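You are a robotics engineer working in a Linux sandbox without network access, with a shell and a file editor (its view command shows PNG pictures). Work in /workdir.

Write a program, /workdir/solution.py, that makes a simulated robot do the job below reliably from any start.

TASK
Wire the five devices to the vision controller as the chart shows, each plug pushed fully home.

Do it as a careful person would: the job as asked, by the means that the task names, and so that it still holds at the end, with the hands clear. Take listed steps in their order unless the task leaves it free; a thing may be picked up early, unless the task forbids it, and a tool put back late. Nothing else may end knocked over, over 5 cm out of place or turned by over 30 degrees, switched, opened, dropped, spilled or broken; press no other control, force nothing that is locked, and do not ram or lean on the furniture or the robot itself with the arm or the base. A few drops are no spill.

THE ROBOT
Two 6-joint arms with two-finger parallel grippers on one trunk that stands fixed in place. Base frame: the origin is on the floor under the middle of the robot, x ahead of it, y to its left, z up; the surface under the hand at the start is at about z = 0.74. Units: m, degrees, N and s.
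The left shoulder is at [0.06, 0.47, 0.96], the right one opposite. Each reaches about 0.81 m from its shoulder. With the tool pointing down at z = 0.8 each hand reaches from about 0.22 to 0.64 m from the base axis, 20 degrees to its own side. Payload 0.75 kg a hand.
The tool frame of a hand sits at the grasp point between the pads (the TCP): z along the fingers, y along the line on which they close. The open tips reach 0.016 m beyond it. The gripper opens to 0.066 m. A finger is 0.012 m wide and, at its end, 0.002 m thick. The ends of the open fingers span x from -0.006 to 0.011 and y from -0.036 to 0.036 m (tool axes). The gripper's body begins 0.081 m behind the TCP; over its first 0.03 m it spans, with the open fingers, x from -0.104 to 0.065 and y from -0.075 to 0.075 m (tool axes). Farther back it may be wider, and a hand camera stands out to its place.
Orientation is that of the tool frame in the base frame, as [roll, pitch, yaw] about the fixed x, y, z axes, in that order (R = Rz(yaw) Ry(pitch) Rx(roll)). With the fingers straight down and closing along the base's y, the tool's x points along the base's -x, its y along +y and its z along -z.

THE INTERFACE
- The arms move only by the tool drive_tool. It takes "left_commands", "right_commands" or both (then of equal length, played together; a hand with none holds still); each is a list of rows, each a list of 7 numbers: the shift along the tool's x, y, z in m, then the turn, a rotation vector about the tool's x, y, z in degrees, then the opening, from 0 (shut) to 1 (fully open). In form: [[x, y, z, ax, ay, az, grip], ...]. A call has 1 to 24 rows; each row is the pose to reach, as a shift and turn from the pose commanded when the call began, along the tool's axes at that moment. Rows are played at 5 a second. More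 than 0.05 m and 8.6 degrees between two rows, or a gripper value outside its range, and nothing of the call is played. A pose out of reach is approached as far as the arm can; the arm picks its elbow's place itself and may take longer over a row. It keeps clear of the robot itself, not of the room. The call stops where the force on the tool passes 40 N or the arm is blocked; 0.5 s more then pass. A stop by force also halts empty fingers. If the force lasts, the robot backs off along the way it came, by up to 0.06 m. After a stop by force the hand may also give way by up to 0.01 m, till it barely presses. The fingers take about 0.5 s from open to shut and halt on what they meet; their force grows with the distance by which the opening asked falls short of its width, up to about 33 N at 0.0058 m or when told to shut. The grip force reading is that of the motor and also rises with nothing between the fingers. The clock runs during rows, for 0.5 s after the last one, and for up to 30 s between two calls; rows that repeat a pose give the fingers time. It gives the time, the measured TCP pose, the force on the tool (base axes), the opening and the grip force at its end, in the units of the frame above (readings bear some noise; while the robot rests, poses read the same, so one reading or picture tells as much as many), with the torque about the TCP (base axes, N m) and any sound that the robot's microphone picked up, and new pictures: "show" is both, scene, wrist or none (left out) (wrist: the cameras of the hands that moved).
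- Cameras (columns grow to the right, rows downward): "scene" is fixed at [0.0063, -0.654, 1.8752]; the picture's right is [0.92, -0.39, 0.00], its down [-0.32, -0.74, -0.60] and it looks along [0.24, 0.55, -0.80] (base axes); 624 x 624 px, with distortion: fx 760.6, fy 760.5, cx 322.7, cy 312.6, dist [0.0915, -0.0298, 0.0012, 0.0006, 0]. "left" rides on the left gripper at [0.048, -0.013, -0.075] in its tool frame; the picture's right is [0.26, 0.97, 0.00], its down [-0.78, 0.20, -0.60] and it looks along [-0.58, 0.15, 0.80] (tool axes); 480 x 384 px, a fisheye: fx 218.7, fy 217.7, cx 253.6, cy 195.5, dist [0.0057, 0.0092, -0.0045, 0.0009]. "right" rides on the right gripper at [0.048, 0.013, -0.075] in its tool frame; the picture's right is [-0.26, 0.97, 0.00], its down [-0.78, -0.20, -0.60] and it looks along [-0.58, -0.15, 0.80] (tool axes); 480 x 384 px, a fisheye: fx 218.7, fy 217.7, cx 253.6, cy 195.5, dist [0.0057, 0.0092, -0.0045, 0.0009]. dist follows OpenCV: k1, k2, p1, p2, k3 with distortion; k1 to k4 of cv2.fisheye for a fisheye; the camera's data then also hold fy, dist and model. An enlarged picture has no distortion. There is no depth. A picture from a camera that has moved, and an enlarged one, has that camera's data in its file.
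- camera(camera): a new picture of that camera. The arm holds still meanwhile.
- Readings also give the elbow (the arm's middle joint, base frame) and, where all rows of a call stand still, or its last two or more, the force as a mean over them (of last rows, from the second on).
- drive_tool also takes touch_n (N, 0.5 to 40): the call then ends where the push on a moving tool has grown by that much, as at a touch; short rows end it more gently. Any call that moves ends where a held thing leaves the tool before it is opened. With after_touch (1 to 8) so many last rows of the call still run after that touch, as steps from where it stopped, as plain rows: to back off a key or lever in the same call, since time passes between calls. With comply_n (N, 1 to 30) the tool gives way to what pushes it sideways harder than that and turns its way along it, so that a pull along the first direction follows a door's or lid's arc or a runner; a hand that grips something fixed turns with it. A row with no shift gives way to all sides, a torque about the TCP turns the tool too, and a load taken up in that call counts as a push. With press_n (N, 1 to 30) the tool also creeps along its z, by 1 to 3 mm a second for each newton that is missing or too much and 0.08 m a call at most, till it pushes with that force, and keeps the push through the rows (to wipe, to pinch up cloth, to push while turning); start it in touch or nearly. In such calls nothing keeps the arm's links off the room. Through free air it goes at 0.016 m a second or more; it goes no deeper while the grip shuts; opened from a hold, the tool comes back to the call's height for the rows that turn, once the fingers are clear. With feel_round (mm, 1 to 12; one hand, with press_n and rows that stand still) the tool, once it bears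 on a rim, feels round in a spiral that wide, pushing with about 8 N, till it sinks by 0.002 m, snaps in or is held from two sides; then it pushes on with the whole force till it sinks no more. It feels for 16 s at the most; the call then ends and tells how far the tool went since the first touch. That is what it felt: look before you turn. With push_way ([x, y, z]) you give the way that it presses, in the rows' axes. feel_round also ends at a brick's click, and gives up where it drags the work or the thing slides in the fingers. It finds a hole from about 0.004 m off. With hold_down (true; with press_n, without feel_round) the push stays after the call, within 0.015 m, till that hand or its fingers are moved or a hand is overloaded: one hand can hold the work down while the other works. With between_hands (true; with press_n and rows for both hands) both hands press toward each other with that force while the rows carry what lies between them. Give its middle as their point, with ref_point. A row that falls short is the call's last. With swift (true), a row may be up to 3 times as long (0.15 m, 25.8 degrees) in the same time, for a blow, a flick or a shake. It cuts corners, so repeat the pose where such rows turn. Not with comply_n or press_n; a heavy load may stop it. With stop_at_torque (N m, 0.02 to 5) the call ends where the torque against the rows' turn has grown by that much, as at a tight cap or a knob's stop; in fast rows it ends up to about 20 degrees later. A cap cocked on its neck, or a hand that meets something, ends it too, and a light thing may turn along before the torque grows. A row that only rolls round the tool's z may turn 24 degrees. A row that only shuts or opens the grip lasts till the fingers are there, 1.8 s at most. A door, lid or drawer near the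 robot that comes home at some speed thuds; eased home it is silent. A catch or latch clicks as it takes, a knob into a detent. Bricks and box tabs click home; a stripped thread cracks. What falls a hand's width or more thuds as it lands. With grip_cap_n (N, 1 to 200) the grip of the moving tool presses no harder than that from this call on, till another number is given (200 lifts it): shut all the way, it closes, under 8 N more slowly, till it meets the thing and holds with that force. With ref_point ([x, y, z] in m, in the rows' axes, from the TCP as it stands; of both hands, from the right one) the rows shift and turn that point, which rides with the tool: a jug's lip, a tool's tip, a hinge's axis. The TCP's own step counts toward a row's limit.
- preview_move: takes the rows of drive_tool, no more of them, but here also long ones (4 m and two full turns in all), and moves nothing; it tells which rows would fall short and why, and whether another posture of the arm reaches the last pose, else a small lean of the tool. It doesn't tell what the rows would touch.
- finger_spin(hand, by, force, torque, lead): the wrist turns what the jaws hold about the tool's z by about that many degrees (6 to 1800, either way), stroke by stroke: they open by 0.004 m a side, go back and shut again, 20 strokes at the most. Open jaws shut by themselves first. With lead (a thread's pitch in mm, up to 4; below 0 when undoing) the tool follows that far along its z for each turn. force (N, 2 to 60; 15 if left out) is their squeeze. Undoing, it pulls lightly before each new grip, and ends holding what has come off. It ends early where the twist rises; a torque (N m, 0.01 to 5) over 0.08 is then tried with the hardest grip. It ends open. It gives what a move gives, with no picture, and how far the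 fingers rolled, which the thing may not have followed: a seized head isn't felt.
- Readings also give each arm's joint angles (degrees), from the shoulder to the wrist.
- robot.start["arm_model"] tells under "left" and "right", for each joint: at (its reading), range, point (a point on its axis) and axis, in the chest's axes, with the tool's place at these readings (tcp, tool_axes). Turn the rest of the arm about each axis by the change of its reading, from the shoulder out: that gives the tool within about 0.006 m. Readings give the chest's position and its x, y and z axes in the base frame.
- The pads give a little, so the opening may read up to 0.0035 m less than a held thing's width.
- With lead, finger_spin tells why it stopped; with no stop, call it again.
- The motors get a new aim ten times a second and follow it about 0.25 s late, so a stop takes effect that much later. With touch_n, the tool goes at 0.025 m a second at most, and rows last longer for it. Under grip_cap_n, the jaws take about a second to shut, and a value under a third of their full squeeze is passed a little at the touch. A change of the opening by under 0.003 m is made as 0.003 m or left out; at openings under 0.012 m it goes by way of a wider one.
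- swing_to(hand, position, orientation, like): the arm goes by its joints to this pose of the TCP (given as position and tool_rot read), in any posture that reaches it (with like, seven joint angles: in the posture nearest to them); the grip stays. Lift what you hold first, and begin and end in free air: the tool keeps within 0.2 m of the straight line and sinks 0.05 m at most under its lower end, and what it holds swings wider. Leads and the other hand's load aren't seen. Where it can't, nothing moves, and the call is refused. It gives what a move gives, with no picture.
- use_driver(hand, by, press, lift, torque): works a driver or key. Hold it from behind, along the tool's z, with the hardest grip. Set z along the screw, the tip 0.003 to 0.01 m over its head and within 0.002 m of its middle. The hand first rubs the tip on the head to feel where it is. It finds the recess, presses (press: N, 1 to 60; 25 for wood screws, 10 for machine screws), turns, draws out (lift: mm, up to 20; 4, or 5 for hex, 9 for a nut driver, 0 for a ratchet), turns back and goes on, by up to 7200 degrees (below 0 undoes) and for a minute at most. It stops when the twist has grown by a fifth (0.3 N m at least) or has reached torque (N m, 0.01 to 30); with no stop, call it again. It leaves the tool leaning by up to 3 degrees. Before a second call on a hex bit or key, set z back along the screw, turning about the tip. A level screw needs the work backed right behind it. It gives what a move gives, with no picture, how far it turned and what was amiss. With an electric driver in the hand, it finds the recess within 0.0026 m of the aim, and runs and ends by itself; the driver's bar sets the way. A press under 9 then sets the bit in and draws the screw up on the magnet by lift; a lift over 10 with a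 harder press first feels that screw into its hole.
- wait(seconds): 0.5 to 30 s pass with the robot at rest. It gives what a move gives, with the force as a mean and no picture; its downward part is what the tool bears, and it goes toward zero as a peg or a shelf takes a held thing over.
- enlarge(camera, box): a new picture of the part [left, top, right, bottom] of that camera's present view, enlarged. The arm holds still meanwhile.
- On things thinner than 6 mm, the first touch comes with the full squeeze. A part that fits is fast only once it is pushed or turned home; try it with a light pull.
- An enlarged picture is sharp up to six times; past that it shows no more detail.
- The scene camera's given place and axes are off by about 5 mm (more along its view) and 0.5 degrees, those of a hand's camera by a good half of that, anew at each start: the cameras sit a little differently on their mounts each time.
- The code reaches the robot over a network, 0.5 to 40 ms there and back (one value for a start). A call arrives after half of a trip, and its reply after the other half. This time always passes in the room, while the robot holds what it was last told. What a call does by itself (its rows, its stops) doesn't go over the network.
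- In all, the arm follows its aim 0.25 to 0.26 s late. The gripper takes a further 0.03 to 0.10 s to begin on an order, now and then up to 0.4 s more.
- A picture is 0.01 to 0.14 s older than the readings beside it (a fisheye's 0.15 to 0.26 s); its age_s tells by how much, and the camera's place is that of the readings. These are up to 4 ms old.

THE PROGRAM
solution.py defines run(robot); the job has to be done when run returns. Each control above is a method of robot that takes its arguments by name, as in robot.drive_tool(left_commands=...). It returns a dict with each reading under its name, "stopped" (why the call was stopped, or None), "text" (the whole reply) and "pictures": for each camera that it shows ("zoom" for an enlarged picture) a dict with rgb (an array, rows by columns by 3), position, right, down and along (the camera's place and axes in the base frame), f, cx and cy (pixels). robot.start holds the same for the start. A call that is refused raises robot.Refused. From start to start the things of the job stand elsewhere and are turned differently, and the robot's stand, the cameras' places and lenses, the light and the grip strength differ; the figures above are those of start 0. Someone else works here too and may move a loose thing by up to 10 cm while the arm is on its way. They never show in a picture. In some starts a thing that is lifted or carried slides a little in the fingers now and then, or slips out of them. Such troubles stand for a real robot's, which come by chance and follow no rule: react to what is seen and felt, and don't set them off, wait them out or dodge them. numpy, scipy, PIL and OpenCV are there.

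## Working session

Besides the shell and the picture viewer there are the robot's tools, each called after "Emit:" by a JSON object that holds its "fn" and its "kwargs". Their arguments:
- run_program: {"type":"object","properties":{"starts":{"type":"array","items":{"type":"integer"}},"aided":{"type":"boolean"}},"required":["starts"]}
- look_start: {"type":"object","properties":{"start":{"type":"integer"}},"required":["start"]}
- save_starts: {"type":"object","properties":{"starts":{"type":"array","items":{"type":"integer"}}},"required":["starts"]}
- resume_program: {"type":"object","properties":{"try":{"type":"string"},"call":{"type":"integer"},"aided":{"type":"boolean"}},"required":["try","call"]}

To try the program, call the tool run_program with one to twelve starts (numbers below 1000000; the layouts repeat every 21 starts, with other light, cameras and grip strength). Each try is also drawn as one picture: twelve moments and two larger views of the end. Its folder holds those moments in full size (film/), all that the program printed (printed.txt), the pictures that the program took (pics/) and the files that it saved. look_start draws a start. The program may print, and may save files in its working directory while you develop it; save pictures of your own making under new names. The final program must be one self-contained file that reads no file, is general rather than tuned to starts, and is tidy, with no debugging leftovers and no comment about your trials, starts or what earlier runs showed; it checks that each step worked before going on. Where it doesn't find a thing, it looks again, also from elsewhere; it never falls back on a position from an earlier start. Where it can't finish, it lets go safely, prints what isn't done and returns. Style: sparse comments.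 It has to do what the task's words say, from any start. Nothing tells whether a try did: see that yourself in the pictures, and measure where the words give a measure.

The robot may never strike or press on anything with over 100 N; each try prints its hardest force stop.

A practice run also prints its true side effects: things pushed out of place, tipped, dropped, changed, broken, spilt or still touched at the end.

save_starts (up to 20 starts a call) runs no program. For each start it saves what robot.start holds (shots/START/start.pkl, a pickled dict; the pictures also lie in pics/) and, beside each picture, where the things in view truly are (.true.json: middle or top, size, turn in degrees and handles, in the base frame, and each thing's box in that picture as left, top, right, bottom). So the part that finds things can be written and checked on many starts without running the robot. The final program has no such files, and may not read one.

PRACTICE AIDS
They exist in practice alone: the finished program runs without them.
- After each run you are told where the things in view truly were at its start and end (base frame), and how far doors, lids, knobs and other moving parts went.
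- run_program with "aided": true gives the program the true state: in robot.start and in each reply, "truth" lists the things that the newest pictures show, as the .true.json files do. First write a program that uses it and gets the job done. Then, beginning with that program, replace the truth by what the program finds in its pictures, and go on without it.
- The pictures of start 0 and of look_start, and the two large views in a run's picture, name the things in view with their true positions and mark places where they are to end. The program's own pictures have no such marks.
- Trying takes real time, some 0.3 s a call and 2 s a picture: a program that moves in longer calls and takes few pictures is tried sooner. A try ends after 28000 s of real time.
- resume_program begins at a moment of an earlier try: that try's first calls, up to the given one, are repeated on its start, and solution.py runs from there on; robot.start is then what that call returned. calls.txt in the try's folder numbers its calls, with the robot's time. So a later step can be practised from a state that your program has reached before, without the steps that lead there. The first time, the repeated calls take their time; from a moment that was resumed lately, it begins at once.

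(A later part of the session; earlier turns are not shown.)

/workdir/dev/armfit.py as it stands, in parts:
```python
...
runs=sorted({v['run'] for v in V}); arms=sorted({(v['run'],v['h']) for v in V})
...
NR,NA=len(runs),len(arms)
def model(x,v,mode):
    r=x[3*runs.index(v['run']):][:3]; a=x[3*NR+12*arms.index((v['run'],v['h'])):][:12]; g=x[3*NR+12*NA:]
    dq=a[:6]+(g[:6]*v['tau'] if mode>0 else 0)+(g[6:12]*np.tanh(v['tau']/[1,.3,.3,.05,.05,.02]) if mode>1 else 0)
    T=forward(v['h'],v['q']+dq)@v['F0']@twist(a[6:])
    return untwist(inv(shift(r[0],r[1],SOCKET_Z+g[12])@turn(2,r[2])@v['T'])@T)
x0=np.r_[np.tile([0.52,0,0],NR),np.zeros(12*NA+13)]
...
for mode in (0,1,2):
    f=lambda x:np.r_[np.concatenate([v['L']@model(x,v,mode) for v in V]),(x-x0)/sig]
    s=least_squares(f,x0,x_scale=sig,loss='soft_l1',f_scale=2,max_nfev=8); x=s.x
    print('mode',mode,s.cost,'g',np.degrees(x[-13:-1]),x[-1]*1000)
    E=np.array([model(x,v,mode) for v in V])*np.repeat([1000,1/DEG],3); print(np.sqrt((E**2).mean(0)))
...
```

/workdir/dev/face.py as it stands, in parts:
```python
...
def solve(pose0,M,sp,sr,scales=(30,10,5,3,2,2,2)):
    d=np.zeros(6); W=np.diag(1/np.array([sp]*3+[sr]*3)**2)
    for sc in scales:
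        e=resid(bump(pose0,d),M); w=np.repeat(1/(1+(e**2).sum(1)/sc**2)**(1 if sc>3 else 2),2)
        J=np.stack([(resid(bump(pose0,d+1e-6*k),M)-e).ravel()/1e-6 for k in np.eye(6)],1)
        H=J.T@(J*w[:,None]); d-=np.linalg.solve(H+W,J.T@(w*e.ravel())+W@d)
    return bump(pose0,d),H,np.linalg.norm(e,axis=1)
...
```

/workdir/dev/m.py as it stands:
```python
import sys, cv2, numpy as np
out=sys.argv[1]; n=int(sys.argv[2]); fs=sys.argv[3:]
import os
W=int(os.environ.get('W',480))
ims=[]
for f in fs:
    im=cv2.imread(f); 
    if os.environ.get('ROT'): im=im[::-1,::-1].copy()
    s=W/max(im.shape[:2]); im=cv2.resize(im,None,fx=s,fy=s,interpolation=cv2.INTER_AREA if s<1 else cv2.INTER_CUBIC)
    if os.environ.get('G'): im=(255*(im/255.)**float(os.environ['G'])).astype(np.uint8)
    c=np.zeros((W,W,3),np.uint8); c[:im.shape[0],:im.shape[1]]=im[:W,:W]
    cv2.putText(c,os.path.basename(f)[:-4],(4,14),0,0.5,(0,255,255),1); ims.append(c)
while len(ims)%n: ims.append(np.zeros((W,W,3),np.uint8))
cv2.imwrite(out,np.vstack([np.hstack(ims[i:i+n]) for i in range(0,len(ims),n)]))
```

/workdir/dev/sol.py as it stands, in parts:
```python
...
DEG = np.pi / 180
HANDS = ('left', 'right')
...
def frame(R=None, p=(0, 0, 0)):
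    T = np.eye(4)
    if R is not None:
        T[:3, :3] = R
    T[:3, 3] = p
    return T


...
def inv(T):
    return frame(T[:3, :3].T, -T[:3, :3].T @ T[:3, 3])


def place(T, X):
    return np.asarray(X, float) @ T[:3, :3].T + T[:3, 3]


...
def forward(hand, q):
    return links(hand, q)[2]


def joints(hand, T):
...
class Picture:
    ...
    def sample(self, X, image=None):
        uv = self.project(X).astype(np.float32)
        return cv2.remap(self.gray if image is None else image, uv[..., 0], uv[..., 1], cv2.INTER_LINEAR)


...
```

```bash
cd /workdir; python3 - <<'E'
s=open('dev/armfit.py').read()
a=s.index("    f=lambda x:np.r_[np.conc"); b=s.index("    print('mode'")
s=s[:a]+'''    x=x0.copy()
    for it in range(7):
        H=np.diag(1/sig**2); gr=(x-x0)/sig**2; cost=0
        for v in V:
            idx=[3*runs.index(v['run'])+k for k in range(3)]+[3*NR+12*arms.index((v['run'],v['h']))+k for k in range(12)]+list(range(len(x)-13,len(x)))
            e=v['L']@model(x,v,mode); J=[]
            for i in idx:
                y=x.copy(); y[i]+=1e-6; J.append((v['L']@model(y,v,mode)-e)/1e-6)
            J=np.array(J).T; w=1/(1+e@e/30) if it>2 else 1; H[np.ix_(idx,idx)]+=w*J.T@J; gr[idx]+=w*J.T@e; cost+=w*e@e
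        x-=np.linalg.solve(H,gr)
'''+s[b:].replace('s.cost','cost')
open('dev/armfit.py','w').write(s)
E
time python3 dev/armfit.py
```

```text
mode 0 665.9288039576486 g [0. 0. 0. 0. 0. 0. 0. 0. 0. 0. 0. 0.] 10.782719971253886
[2.11 0.97 0.86 0.32 0.28 0.22]
mode 1 550.3028144132683 g [ 0.    0.12 -0.69 -0.64  0.63  0.14  0.    0.    0.    0.    0.    0.  ] 11.799366501752319
[1.61 0.89 0.97 0.32 0.29 0.23]
mode 2 505.55479351930603 g [ 0.    0.23 -1.02 -0.79  0.95  0.01  0.   -3.54  4.07 -0.11 -0.03 -0.24] 14.927699194601095
[1.39 0.91 1.03 0.32 0.28 0.2 ]
[[516.33  -3.23  -0.53]
 [520.52 110.87   1.39]
 [523.45  -4.68  -0.8 ]
 [521.53  -4.74  -0.78]
 [525.04  -1.28   0.37]
 [521.8  -10.15  -0.68]
 [520.64  40.26  -1.42]
 [514.05  -4.75  -0.29]]
('004_start1', 'left') [-0.56 -0.07 -0.4   0.04  1.96  1.4   1.87 -0.54  0.4   0.15 -0.01 -0.04]
('004_start1', 'right') [-0.01 -0.19  0.7   0.28  2.91 -1.75 -1.66  0.96  0.19 -0.25  0.15  0.13]
('004_start2', 'left') [ 1.66  0.09 -0.41 -1.13  3.27 -0.23  0.66 -1.81  1.05  0.2   0.06  0.03]
('004_start2', 'right') [ 0.56 -0.7   0.65  3.06 -0.95 -0.91 -0.58  0.13 -0.25  0.04  0.03  0.02]
('004_start3', 'left') [-2.94 -0.18 -0.03  4.1  -1.32  2.24  1.7  -0.6  -0.37  0.16 -0.02 -0.02]
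('004_start3', 'right') [-1.69 -0.1  -0.05  2.79  1.32 -1.25 -1.31  0.54  0.89 -0.15  0.09  0.08]
('004_start4', 'left') [-1.04  0.7  -1.05  2.04  0.18 -0.76 -1.13 -0.39 -0.21 -0.02  0.05  0.05]
('004_start4', 'right') [ 0.61  0.39  0.39 -3.03  1.64 -0.98  0.94 -2.4   0.39 -0.43  0.1   0.04]
('004_start5', 'left') [ 0.61  0.29 -0.23 -0.16  1.32  2.08  0.07  1.66 -0.31  0.04  0.    0.03]
('004_start5', 'right') [ 0.31 -0.34  0.57 -0.33  0.25 -2.82 -0.33  0.15 -0.11  0.01  0.02 -0.01]
('004_start6', 'left') [ 0.35 -0.03 -0.54 -2.97  1.61  3.1   0.29  2.   -0.26  0.12  0.02  0.05]
('004_start6', 'right') [ 0.69 -0.42  0.98 -1.23 -0.28 -0.1  -0.71 -0.04 -0.03 -0.11  0.07  0.07]
('005_start0', 'left') [-0.51  1.37 -0.39  4.38 -1.73 -1.96 -1.83  2.95  2.52  0.22 -0.14 -0.09]
('005_start0', 'right') [-2.23 -1.66  0.82  4.41  5.11 -1.1  -4.17 -6.   -3.71  0.47  0.69  0.61]
('008_start11', 'left') [-0.24  0.51 -0.66  1.11  3.62 -1.03  0.39 -1.71 -1.26 -0.19  0.5   0.35]
('008_start11', 'right') [-1.28 -0.63  0.76  3.65  3.3   1.32 -5.77  0.14  0.04 -0.05  0.41  0.46]
start0 l [ 1.23  0.3  -1.48  0.12 -0.31 -0.04] [ 0.    5.84  3.74 -0.06  0.1  -0.  ]
start0 l [-0.69  0.78 -0.25  0.01  0.04  0.21] [ 0.    5.13  3.75 -0.01  0.39 -0.  ]
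start0 l [-0.78  0.5  -0.38 -0.    0.17  0.  ] [ 0.    5.13  3.75 -0.01  0.41 -0.  ]
start0 l [-2.21  0.99 -1.12  0.53  0.27 -0.11] [ 0.    4.48  3.38  0.02  0.57 -0.  ]
start0 l [-0.28  2.98  0.18  0.98 -0.   -0.41] [ 0.    5.11  3.62  0.1   0.21 -0.  ]
start0 l [-1.57  0.61  0.18 -0.26  0.46 -0.14] [ 0.    4.95  3.69  0.01  0.27 -0.  ]
start0 l [ 1.88  1.23  0.32  0.69 -0.17 -0.23] [ 0.    5.71  3.44  0.03  0.53 -0.  ]
start0 l [ 0.83 -1.37  0.72 -0.14 -0.14  0.11] [ 0.    4.98  3.51  0.11  0.3  -0.01]
start0 l [ 0.79 -0.74  2.3  -0.72  0.04  0.06] [ 0.    5.15  3.65  0.01  0.5  -0.01]
start0 l [ 1.3  -0.96  1.11 -0.12 -0.18  0.05] [ 0.    4.58  3.27  0.06  0.53 -0.01]
start0 r [ 2.33 -1.61  0.66 -0.05  0.23  0.57] [ 0.   13.57  5.27  0.52  0.31  0.  ]
start0 r [-0.46 -0.08  1.28 -0.22 -0.19 -0.  ] [ 0.   12.3   4.9   0.41  0.21 -0.  ]
start0 r [-1.32 -0.43 -0.76 -0.12  0.08  0.22] [ 0.   12.64  4.98  0.58  0.1   0.  ]
start0 r [-0.89 -0.32  0.97 -0.28  0.06  0.04] [ 0.   11.59  4.51  0.5  -0.03 -0.  ]
start0 r [ 1.12  1.73  1.12  0.46 -0.33 -0.1 ] [ 0.   10.96  4.48  0.38  0.05 -0.  ]
start0 r [-0.58  1.    0.02  0.27 -0.03 -0.08] [ 0.   10.55  4.26  0.52 -0.15 -0.  ]
start0 r [-0.08  0.32 -0.22  0.04  0.04 -0.2 ] [ 0.   10.17  4.07  0.41 -0.14 -0.  ]
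start0 r [ 1.24 -0.29  0.7  -0.49 -0.37  0.09] [ 0.    8.75  3.8   0.28 -0.2  -0.  ]
start0 r [ 0.04  0.03 -0.83  0.15 -0.08 -0.05] [ 0.    9.03  3.99  0.42 -0.18  0.  ]
start0 r [-0.73  0.31 -0.7   0.18  0.13 -0.21] [ 0.    8.    3.39  0.29 -0.34 -0.  ]
start0 r [ 5.58 -0.09  1.05 -0.13 -0.73 -0.16] [ 0.    7.74  3.56  0.15 -0.38  0.  ]
start0 r [ 2.28 -0.86 -2.54 -0.11 -0.45 -0.38] [ 0.    7.06  3.42  0.3  -0.32  0.  ]
start11 l [-0.73 -0.13 -0.83  0.11 -0.13  0.37] [ 0.    6.3   3.91 -0.16  0.3   0.  ]
start11 l [ 0.68 -1.64 -1.77 -0.31 -0.11  0.31] [ 0.    7.    3.4  -0.21 -0.14  0.  ]
start11 l [-0.32 -0.17 -1.02 -0.13  0.12  0.08] [ 0.    6.96  3.5  -0.26 -0.17  0.  ]
start11 l [-0.44 -0.18 -0.08 -0.13  0.12  0.09] [ 0.    7.71  3.71 -0.23 -0.04  0.  ]
start11 l [-1.04  1.48  0.21  0.3   0.12 -0.16] [ 0.    7.23  3.52 -0.32 -0.24  0.  ]
start11 l [-0.74  2.27  1.39  0.68 -0.16 -0.15] [ 0.    7.73  4.05 -0.1   0.42  0.  ]
start11 l [ 0.37  1.82  1.26  0.02 -0.16 -0.41] [ 0.    8.92  4.   -0.3  -0.17  0.  ]
start11 l [ 1.14 -0.43  0.57  0.04 -0.03 -0.19] [ 0.    9.51  3.83 -0.38 -0.16  0.  ]
start11 l [ 1.2  -0.56  0.71  0.09 -0.08 -0.18] [ 0.   11.01  4.56 -0.34  0.19  0.  ]
start11 r [-0.49  0.21  0.46 -0.03  0.18  0.33] [ 0.   11.39  4.86  0.32  0.26 -0.  ]
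start11 r [-0.51  0.4  -0.07 -0.03 -0.02  0.08] [ 0.   11.07  4.5   0.49 -0.01  0.  ]
start11 r [ 1.5   0.86  4.84 -0.92 -0.4   0.29] [ 0.    9.05  4.11  0.19 -0.03 -0.  ]
start11 r [ 0.11  0.36  0.69 -0.04 -0.    0.02] [ 0.    9.09  3.8   0.37 -0.21 -0.  ]
start11 r [-0.1  -1.07 -1.16 -0.29  0.05 -0.04] [ 0.    8.84  3.56  0.34 -0.3  -0.  ]
start11 r [-0.1   1.   -0.13  0.35  0.09 -0.19] [ 0.    7.58  3.36  0.29 -0.29 -0.  ]
start11 r [ 3.73 -0.71  0.38  0.52 -1.41 -0.11] [ 0.    7.3   3.46  0.15  0.13 -0.  ]
start11 r [ 1.57 -1.26 -1.42  0.05 -0.24 -0.53] [ 0.    7.31  3.5   0.19 -0.11  0.  ]
real	0m10.360s
user	0m10.496s
sys	0m0.060s
```

```bash
cd /workdir; cat > dev/sweep.py <<'E'
import sys; sys.path.insert(0,'/workdir/dev')
import pickle
from sol import *
np.set_printoptions(precision=3,suppress=True,linewidth=200)
V2=pickle.load(open('dev/views2.pkl','rb')); V=pickle.load(open('dev/views3.pkl','rb'))
X,Y=np.meshgrid(np.arange(0.06,-0.2,-0.0005),np.arange(0.45,-0.45,-0.0005),indexing='ij')
ims=[]
for i in (5,7,8,9):
    p=Picture(V2[i]['pics'][0]); print(V[i]['T'][:3,3])
    P=np.stack([X,Y,0*X-0.04],-1)[:,300:1100]; ims.append(p.sample(place(inv(V[i]['T']),P),p.rgb))
cv2.imwrite('view/a.png',np.vstack([np.hstack(ims[:2]),np.hstack(ims[2:])])[...,::-1])
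E
python3 dev/sweep.py
```

```text
[-0.219  0.289  0.115]
[-0.248  0.256  0.108]
[-0.25   0.23   0.114]
[-0.291  0.235  0.098]
```

View /workdir/view/a.png

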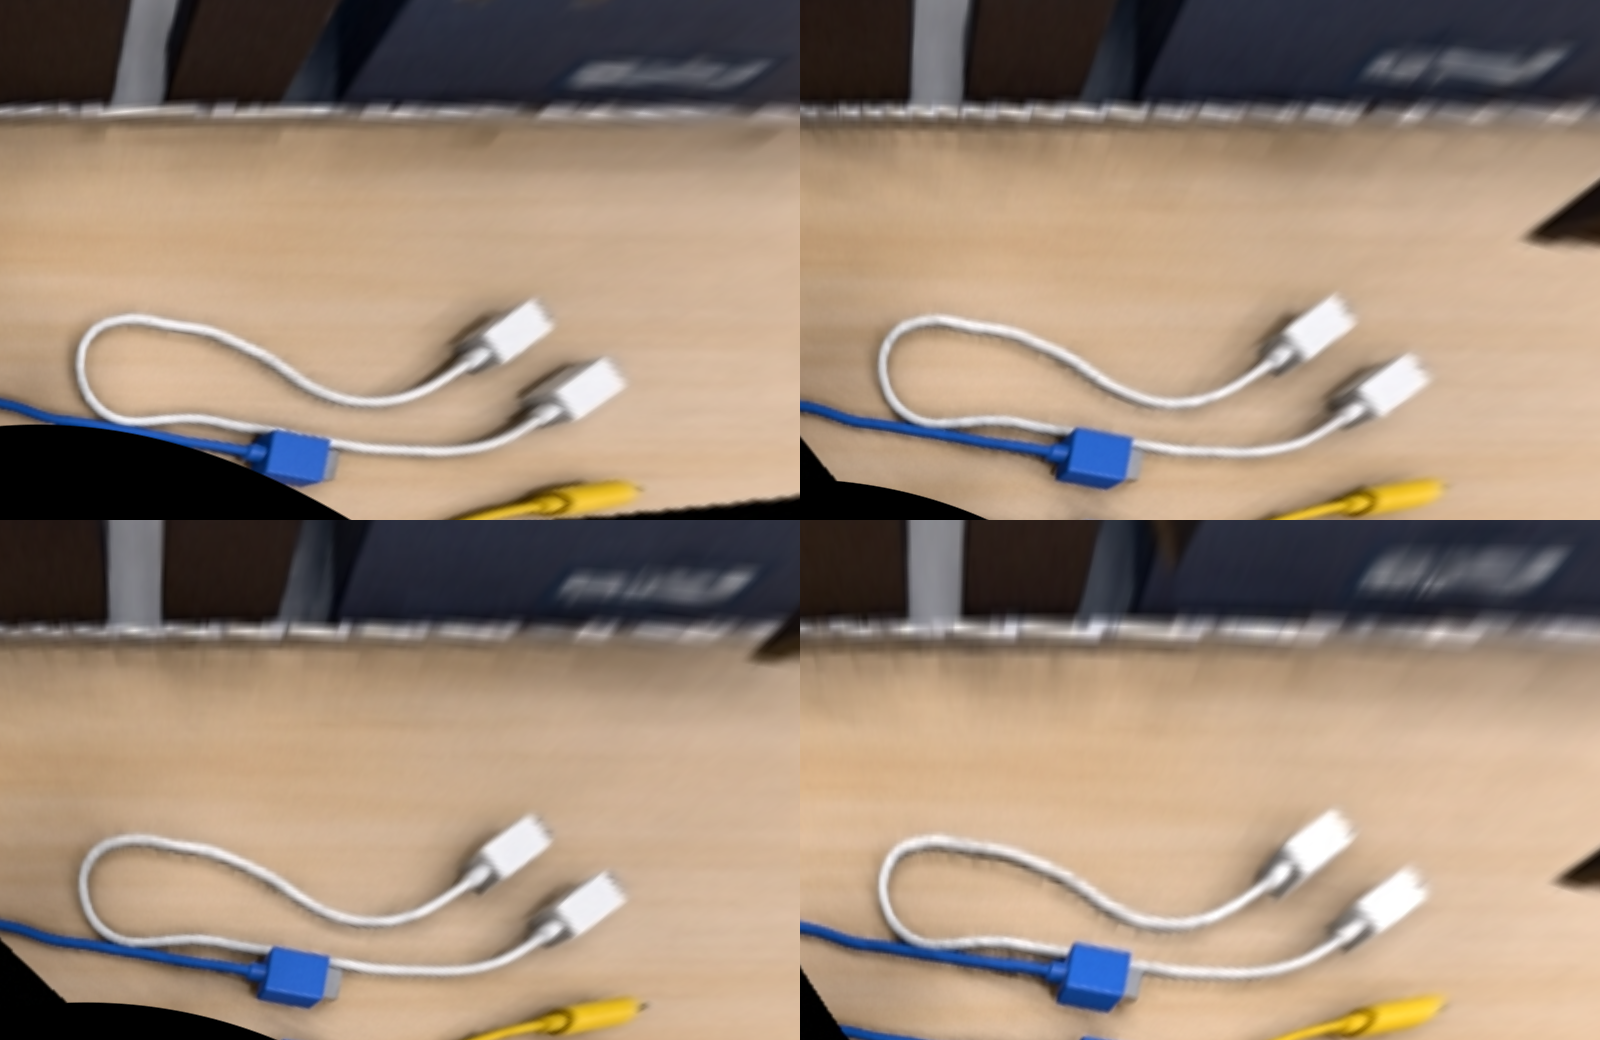

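```bash
cd /workdir; cat > dev/sweep.py <<'E'
import sys; sys.path.insert(0,'/workdir/dev')
import pickle,itertools
from sol import *
np.set_printoptions(precision=3,suppress=True,linewidth=200)
V2=pickle.load(open('dev/views2.pkl','rb')); V=pickle.load(open('dev/views3.pkl','rb'))
X,Y=np.meshgrid(np.arange(-0.085,-0.15,-0.0005),np.arange(0.275,0.19,-0.0005),indexing='ij')
P={i:Picture(V2[i]['pics'][0]) for i in (5,6,7,8,9)}
for a,b in itertools.combinations(P,2):
    zs=np.arange(-0.055,-0.025,0.0005); sc=[]
    for z in zs:
        G=np.stack([X,Y,0*X+z],-1); im=[P[i].sample(place(inv(V[i]['T']),G),(P[i].rgb[...,2].astype(np.float32)-P[i].rgb[...,0])) for i in(a,b)]
        sc.append(np.corrcoef(im[0].ravel(),im[1].ravel())[0,1])
    print(a,b,zs[np.argmax(sc)],max(sc),V[a]['T'][:3,3]-V[b]['T'][:3,3])
# truth-based: white plug distance
E
python3 dev/sweep.py
```

```text
5 6 -0.048499999999999995 0.946275933340951 [-0.004  0.035  0.02 ]
5 7 -0.04449999999999999 0.9950712846743023 [0.029 0.033 0.007]
5 8 -0.04349999999999999 0.9921792389911959 [0.031 0.059 0.   ]
5 9 -0.04299999999999999 0.982973144464844 [0.072 0.054 0.017]
6 7 -0.038499999999999986 0.9832709424959754 [ 0.034 -0.002 -0.013]
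6 8 -0.03599999999999998 0.9623294472597624 [ 0.035  0.025 -0.02 ]
6 9 -0.04049999999999999 0.9754500600868382 [ 0.076  0.019 -0.003]
7 8 -0.04699999999999999 0.9934017447292128 [ 0.002  0.027 -0.007]
7 9 -0.04199999999999999 0.9872945858173375 [0.043 0.021 0.01 ]
8 9 -0.04299999999999999 0.9894447011813011 [ 0.041 -0.006  0.017]
```

```bash
cd /workdir; cat > dev/stiff.py <<'E'
import sys; sys.path.insert(0,'/workdir/dev')
import pickle
from sol import *
np.set_printoptions(precision=2,suppress=True,linewidth=200)
def rd_pose(r,h): return frame(Rotation.from_euler('xyz',r[h+'_tool_rot'],degrees=True).as_matrix(),r[h+'_position'])
def jac(h,q):
    T=forward(h,q); J=np.zeros((6,6))
    for i in range(6):
        U=forward(h,q+1e-6*np.eye(6)[i]); J[:3,i]=(U[:3,3]-T[:3,3])/1e-6; J[3:,i]=Rotation.from_matrix(U[:3,:3]@T[:3,:3].T).as_rotvec()/1e-6
    return J
for run in ('007_start3','008_start11','006_start0'):
  L=pickle.load(open(f'runs/{run}/log.pkl','rb')); D={h:[] for h in HANDS}
  for n,k,r in L:
    if n!='drive_tool': continue
    for h in HANDS:
        if h+'_commands' not in k: continue
        q=joints(h,rd_pose(r,h)); qc=joints(h,frame(k['cmd'][h][1],k['cmd'][h][0]))
        if q is None or qc is None or q[4]<0.3 or 'short' in r['text']: continue
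        tau=jac(h,q).T@np.r_[r[h+'_contact_force'],r[h+'_wrist_torque']]
        if abs(qc-q).max()<0.1: D[h].append(np.r_[np.degrees(qc-q),tau,np.degrees(q)])
  for h in HANDS:
    A=np.array(D[h])
    if len(A)<6: continue
    print(run,h,len(A))
    for j in range(6):
        c=np.polyfit(A[:,j],A[:,6+j],1); print('  j',j,'K %.1f Nm/rad'%(c[0]/DEG),'off %.2f'%c[1],'corr %.2f'%np.corrcoef(A[:,j],A[:,6+j])[0,1],'lag',np.percentile(A[:,j],[0,10,50,90,100]),'tau',np.percentile(A[:,6+j],[0,10,50,90,100]))
E
python3 dev/stiff.py
```

```text
007_start3 left 53
  j 0 K 11.5 Nm/rad off 0.02 corr 0.16 lag [-0.46 -0.13  0.09  0.32  0.44] tau [-0.59 -0.3   0.09  0.31  0.63]
  j 1 K -17.2 Nm/rad off 0.20 corr -0.46 lag [-1.31 -1.08 -0.16  0.38  0.52] tau [-0.65 -0.17  0.24  0.8   1.09]
  j 2 K -186.8 Nm/rad off 0.36 corr -0.88 lag [-0.87 -0.41  0.04  0.6   0.73] tau [-2.06 -1.7   0.31  1.82  2.13]
  j 3 K -6.4 Nm/rad off 0.13 corr -0.41 lag [0.35 0.76 1.11 1.56 1.98] tau [-0.19 -0.11  0.01  0.13  0.19]
  j 4 K 75.3 Nm/rad off 0.03 corr 0.45 lag [-0.53 -0.35 -0.03  0.35  0.54] tau [-1.16 -0.91 -0.1   0.87  1.01]
  j 5 K -1.7 Nm/rad off -0.02 corr -0.20 lag [-1.33 -1.24 -0.77 -0.34 -0.08] tau [-0.11 -0.07  0.01  0.07  0.09]
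007_start3 right 53
  j 0 K -127.5 Nm/rad off 0.15 corr -0.42 lag [-0.12 -0.08  0.08  0.22  0.41] tau [-1.3  -0.62  0.08  0.85  1.23]
  j 1 K -4.3 Nm/rad off 0.26 corr -0.11 lag [-1.63 -1.51 -0.38  0.33  0.51] tau [-1.02 -0.23  0.37  0.9   1.32]
  j 2 K -191.8 Nm/rad off 0.80 corr -0.79 lag [-1.11 -0.26  0.19  0.77  0.87] tau [-2.59 -2.15  0.04  2.16  2.39]
  j 3 K 15.6 Nm/rad off 0.14 corr 0.47 lag [-1.02 -0.75 -0.33 -0.06  0.16] tau [-0.28 -0.19  0.06  0.23  0.35]
  j 4 K 61.5 Nm/rad off 0.14 corr 0.22 lag [-0.6  -0.47 -0.19  0.09  0.77] tau [-1.82 -1.59  0.08  1.37  1.48]
  j 5 K -1.2 Nm/rad off 0.01 corr -0.09 lag [-0.2   0.15  0.33  0.55  0.67] tau [-0.09 -0.05  0.    0.05  0.07]
008_start11 left 11
  j 0 K -29.6 Nm/rad off 0.12 corr -0.21 lag [-0.24 -0.19 -0.01  0.13  0.23] tau [-0.48 -0.17  0.    0.49  0.76]
  j 1 K -54.6 Nm/rad off -0.55 corr -0.67 lag [-1.34 -1.31 -0.4  -0.15 -0.04] tau [-0.7  -0.62 -0.2   0.84  1.62]
  j 2 K -141.1 Nm/rad off -0.93 corr -0.95 lag [-1.08 -1.   -0.59  0.13  0.23] tau [-1.95 -1.28  0.79  1.42  1.43]
  j 3 K 5.1 Nm/rad off -0.08 corr 0.30 lag [-0.73 -0.38 -0.04  0.61  0.92] tau [-0.27 -0.21 -0.14  0.08  0.16]
  j 4 K -55.6 Nm/rad off 0.15 corr -0.41 lag [-0.41 -0.26  0.05  0.44  0.64] tau [-1.29 -0.76  0.18  0.79  0.82]
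  j 5 K 0.4 Nm/rad off -0.01 corr 0.10 lag [-0.75 -0.51 -0.    0.79  0.81] tau [-0.05 -0.05  0.    0.04  0.04]
008_start11 right 9
  j 0 K -30.6 Nm/rad off 0.13 corr -0.27 lag [-0.12  0.    0.3   0.56  0.75] tau [-0.8  -0.79  0.02  0.51  0.84]
  j 1 K -36.2 Nm/rad off -0.03 corr -0.58 lag [-1.02 -0.91 -0.38  0.14  0.21] tau [-0.69 -0.27  0.24  0.84  0.98]
  j 2 K -154.6 Nm/rad off -0.33 corr -0.90 lag [-0.74 -0.63 -0.03  0.38  0.51] tau [-1.49 -1.34 -0.38  1.6   2.21]
  j 3 K 0.4 Nm/rad off -0.04 corr 0.03 lag [-2.74 -1.37 -0.58 -0.2  -0.11] tau [-0.24 -0.21 -0.06  0.16  0.21]
  j 4 K -43.2 Nm/rad off 0.13 corr -0.26 lag [-0.22 -0.15  0.27  0.44  0.63] tau [-0.75 -0.71 -0.3   0.83  1.64]
  j 5 K 1.7 Nm/rad off -0.02 corr 0.55 lag [-0.05 -0.02  0.37  1.19  2.42] tau [-0.07 -0.06  0.01  0.03  0.06]
006_start0 left 16
  j 0 K -13.7 Nm/rad off 0.06 corr -0.17 lag [-0.32 -0.27  0.03  0.13  0.23] tau [-0.4  -0.21  0.06  0.36  0.45]
  j 1 K -24.5 Nm/rad off 0.37 corr -0.51 lag [-1.27 -0.7  -0.35  0.33  0.53] tau [-0.16  0.06  0.35  1.    1.24]
  j 2 K -148.1 Nm/rad off 0.32 corr -0.77 lag [-0.54 -0.49  0.08  0.51  0.55] tau [-1.59 -1.52  0.12  1.85  2.07]
  j 3 K -0.3 Nm/rad off -0.02 corr -0.01 lag [-1.03 -0.99 -0.37 -0.14 -0.09] tau [-0.15 -0.13 -0.05  0.12  0.24]
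  j 4 K 84.0 Nm/rad off 0.14 corr 0.43 lag [-0.57 -0.39 -0.11  0.22  0.32] tau [-1.16 -1.02 -0.46  0.98  1.08]
  j 5 K 0.8 Nm/rad off -0.01 corr 0.12 lag [-0.41 -0.22  0.16  0.66  0.7 ] tau [-0.05 -0.05 -0.01  0.03  0.08]
```

```bash
cd /workdir; P=runs/006_start0/pics; python3 - <<'E'
import cv2,numpy as np
P='runs/006_start0/pics/'
def crop(n,x,y,w=260):
    im=cv2.imread(P+n+'_zoom.png')[::-1,::-1]; im=im[max(0,y-w//2):,max(0,x-w//2):][:w,:w]; im=np.pad(im,((0,w-im.shape[0]),(0,w-im.shape[1]),(0,0)))
    return cv2.resize(im,(520,520),interpolation=cv2.INTER_CUBIC)
ims=[crop('009',205,190),crop('013',210,175),crop('020',200,175),crop('023',235,165),crop('034',215,160),crop('054',235,170)]
cv2.imwrite('view/a.png',np.vstack([np.hstack(ims[:3]),np.hstack(ims[3:])]))
E
ROT=1 W=320 python3 dev/m.py view/b.png 5 $P/039_zoom.png $P/042_zoom.png $P/045_zoom.png $P/049_zoom.png $P/067_zoom.png $P/070_zoom.png $P/074_right.png $P/077_right.png $P/081_right.png $P/084_right.png
```

```text
(no output)
```

View /workdir/view/a.png

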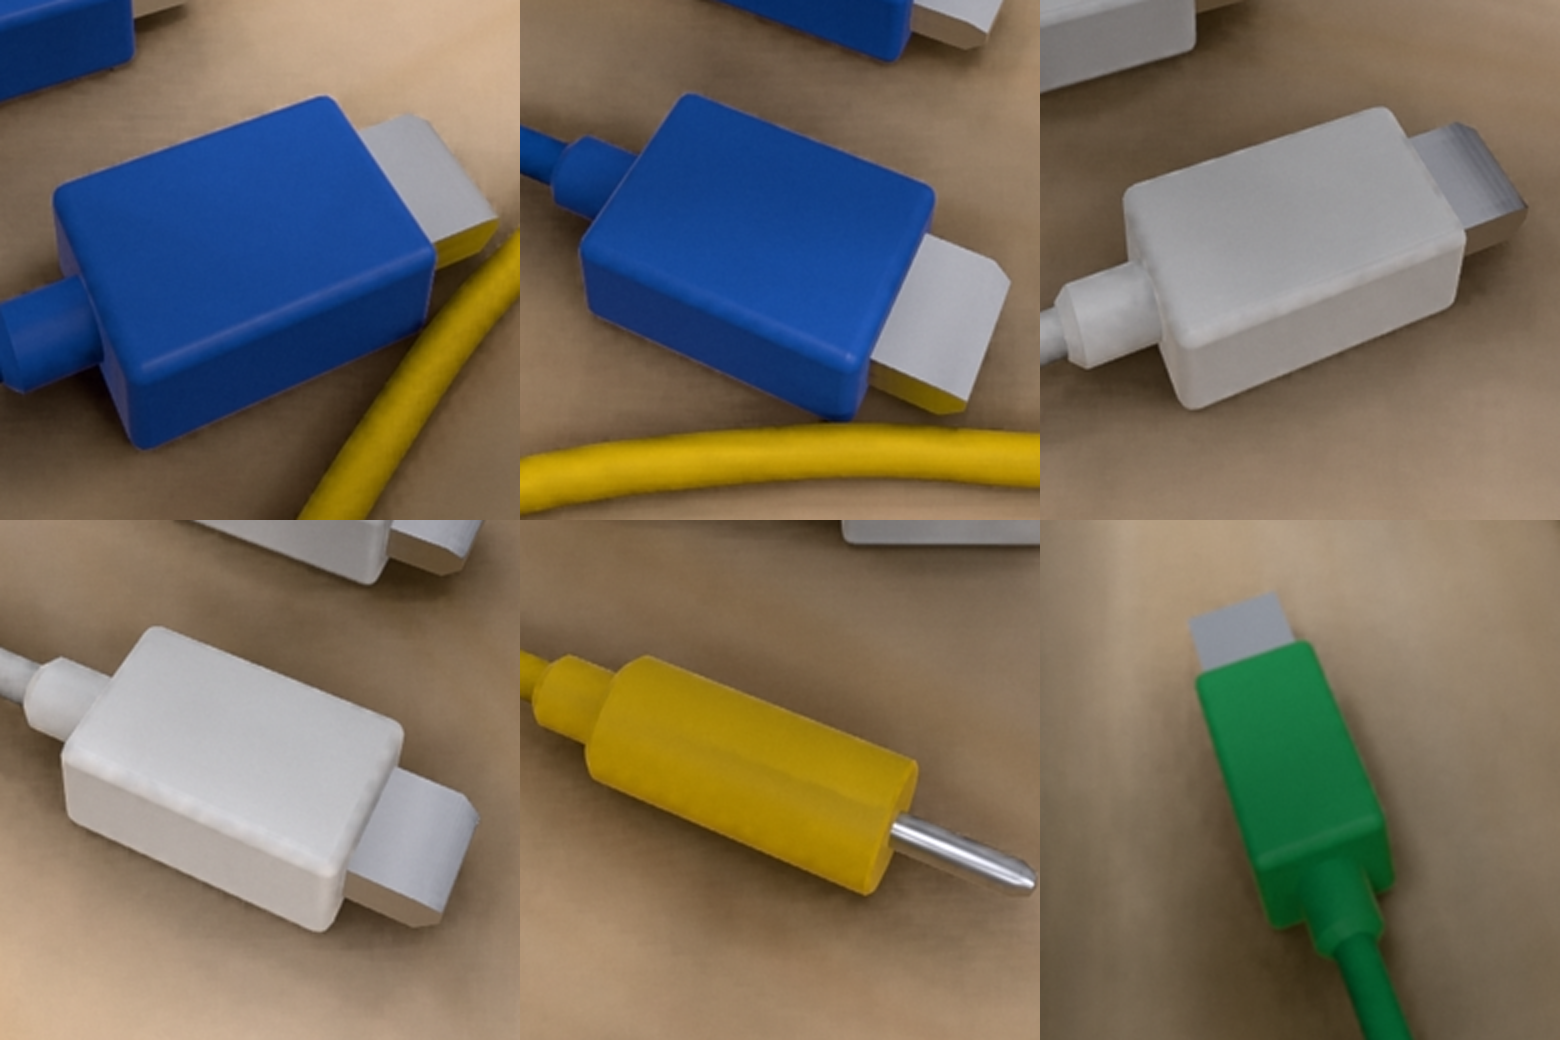

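View /workdir/view/b.png

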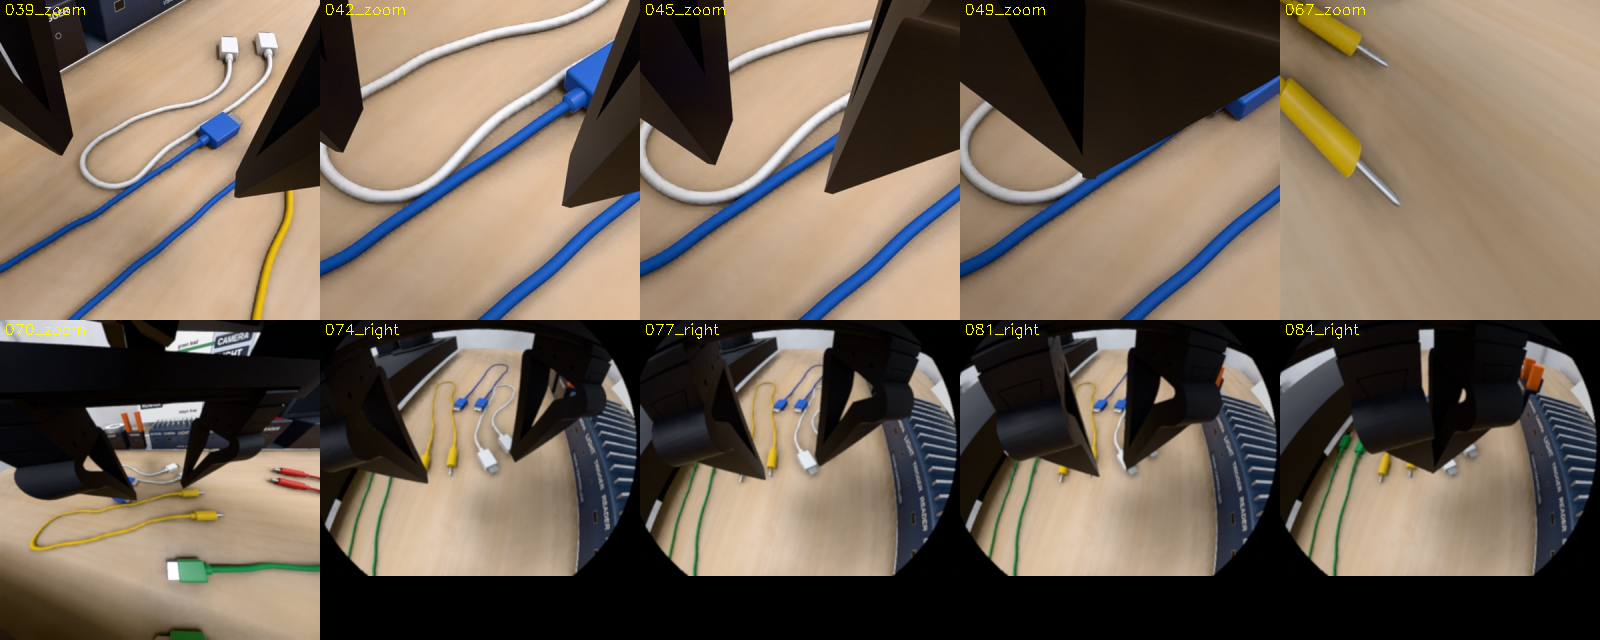

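```bash
cd /workdir; python3 - <<'E'
import cv2,numpy as np,pickle
ims=[]
for s in range(20):
    st=pickle.load(open(f'shots/{s}/start.pkl','rb'))
    for h in('left','right'):
        im=st['pictures'][h]['rgb'][::-1,::-1][60:330,90:390]
        ims.append(cv2.resize(im,(200,180),interpolation=cv2.INTER_AREA))
cv2.imwrite('view/a.png',np.vstack([np.hstack(ims[i:i+8]) for i in range(0,40,8)])[...,::-1])
E
```

```text
(no output)
```

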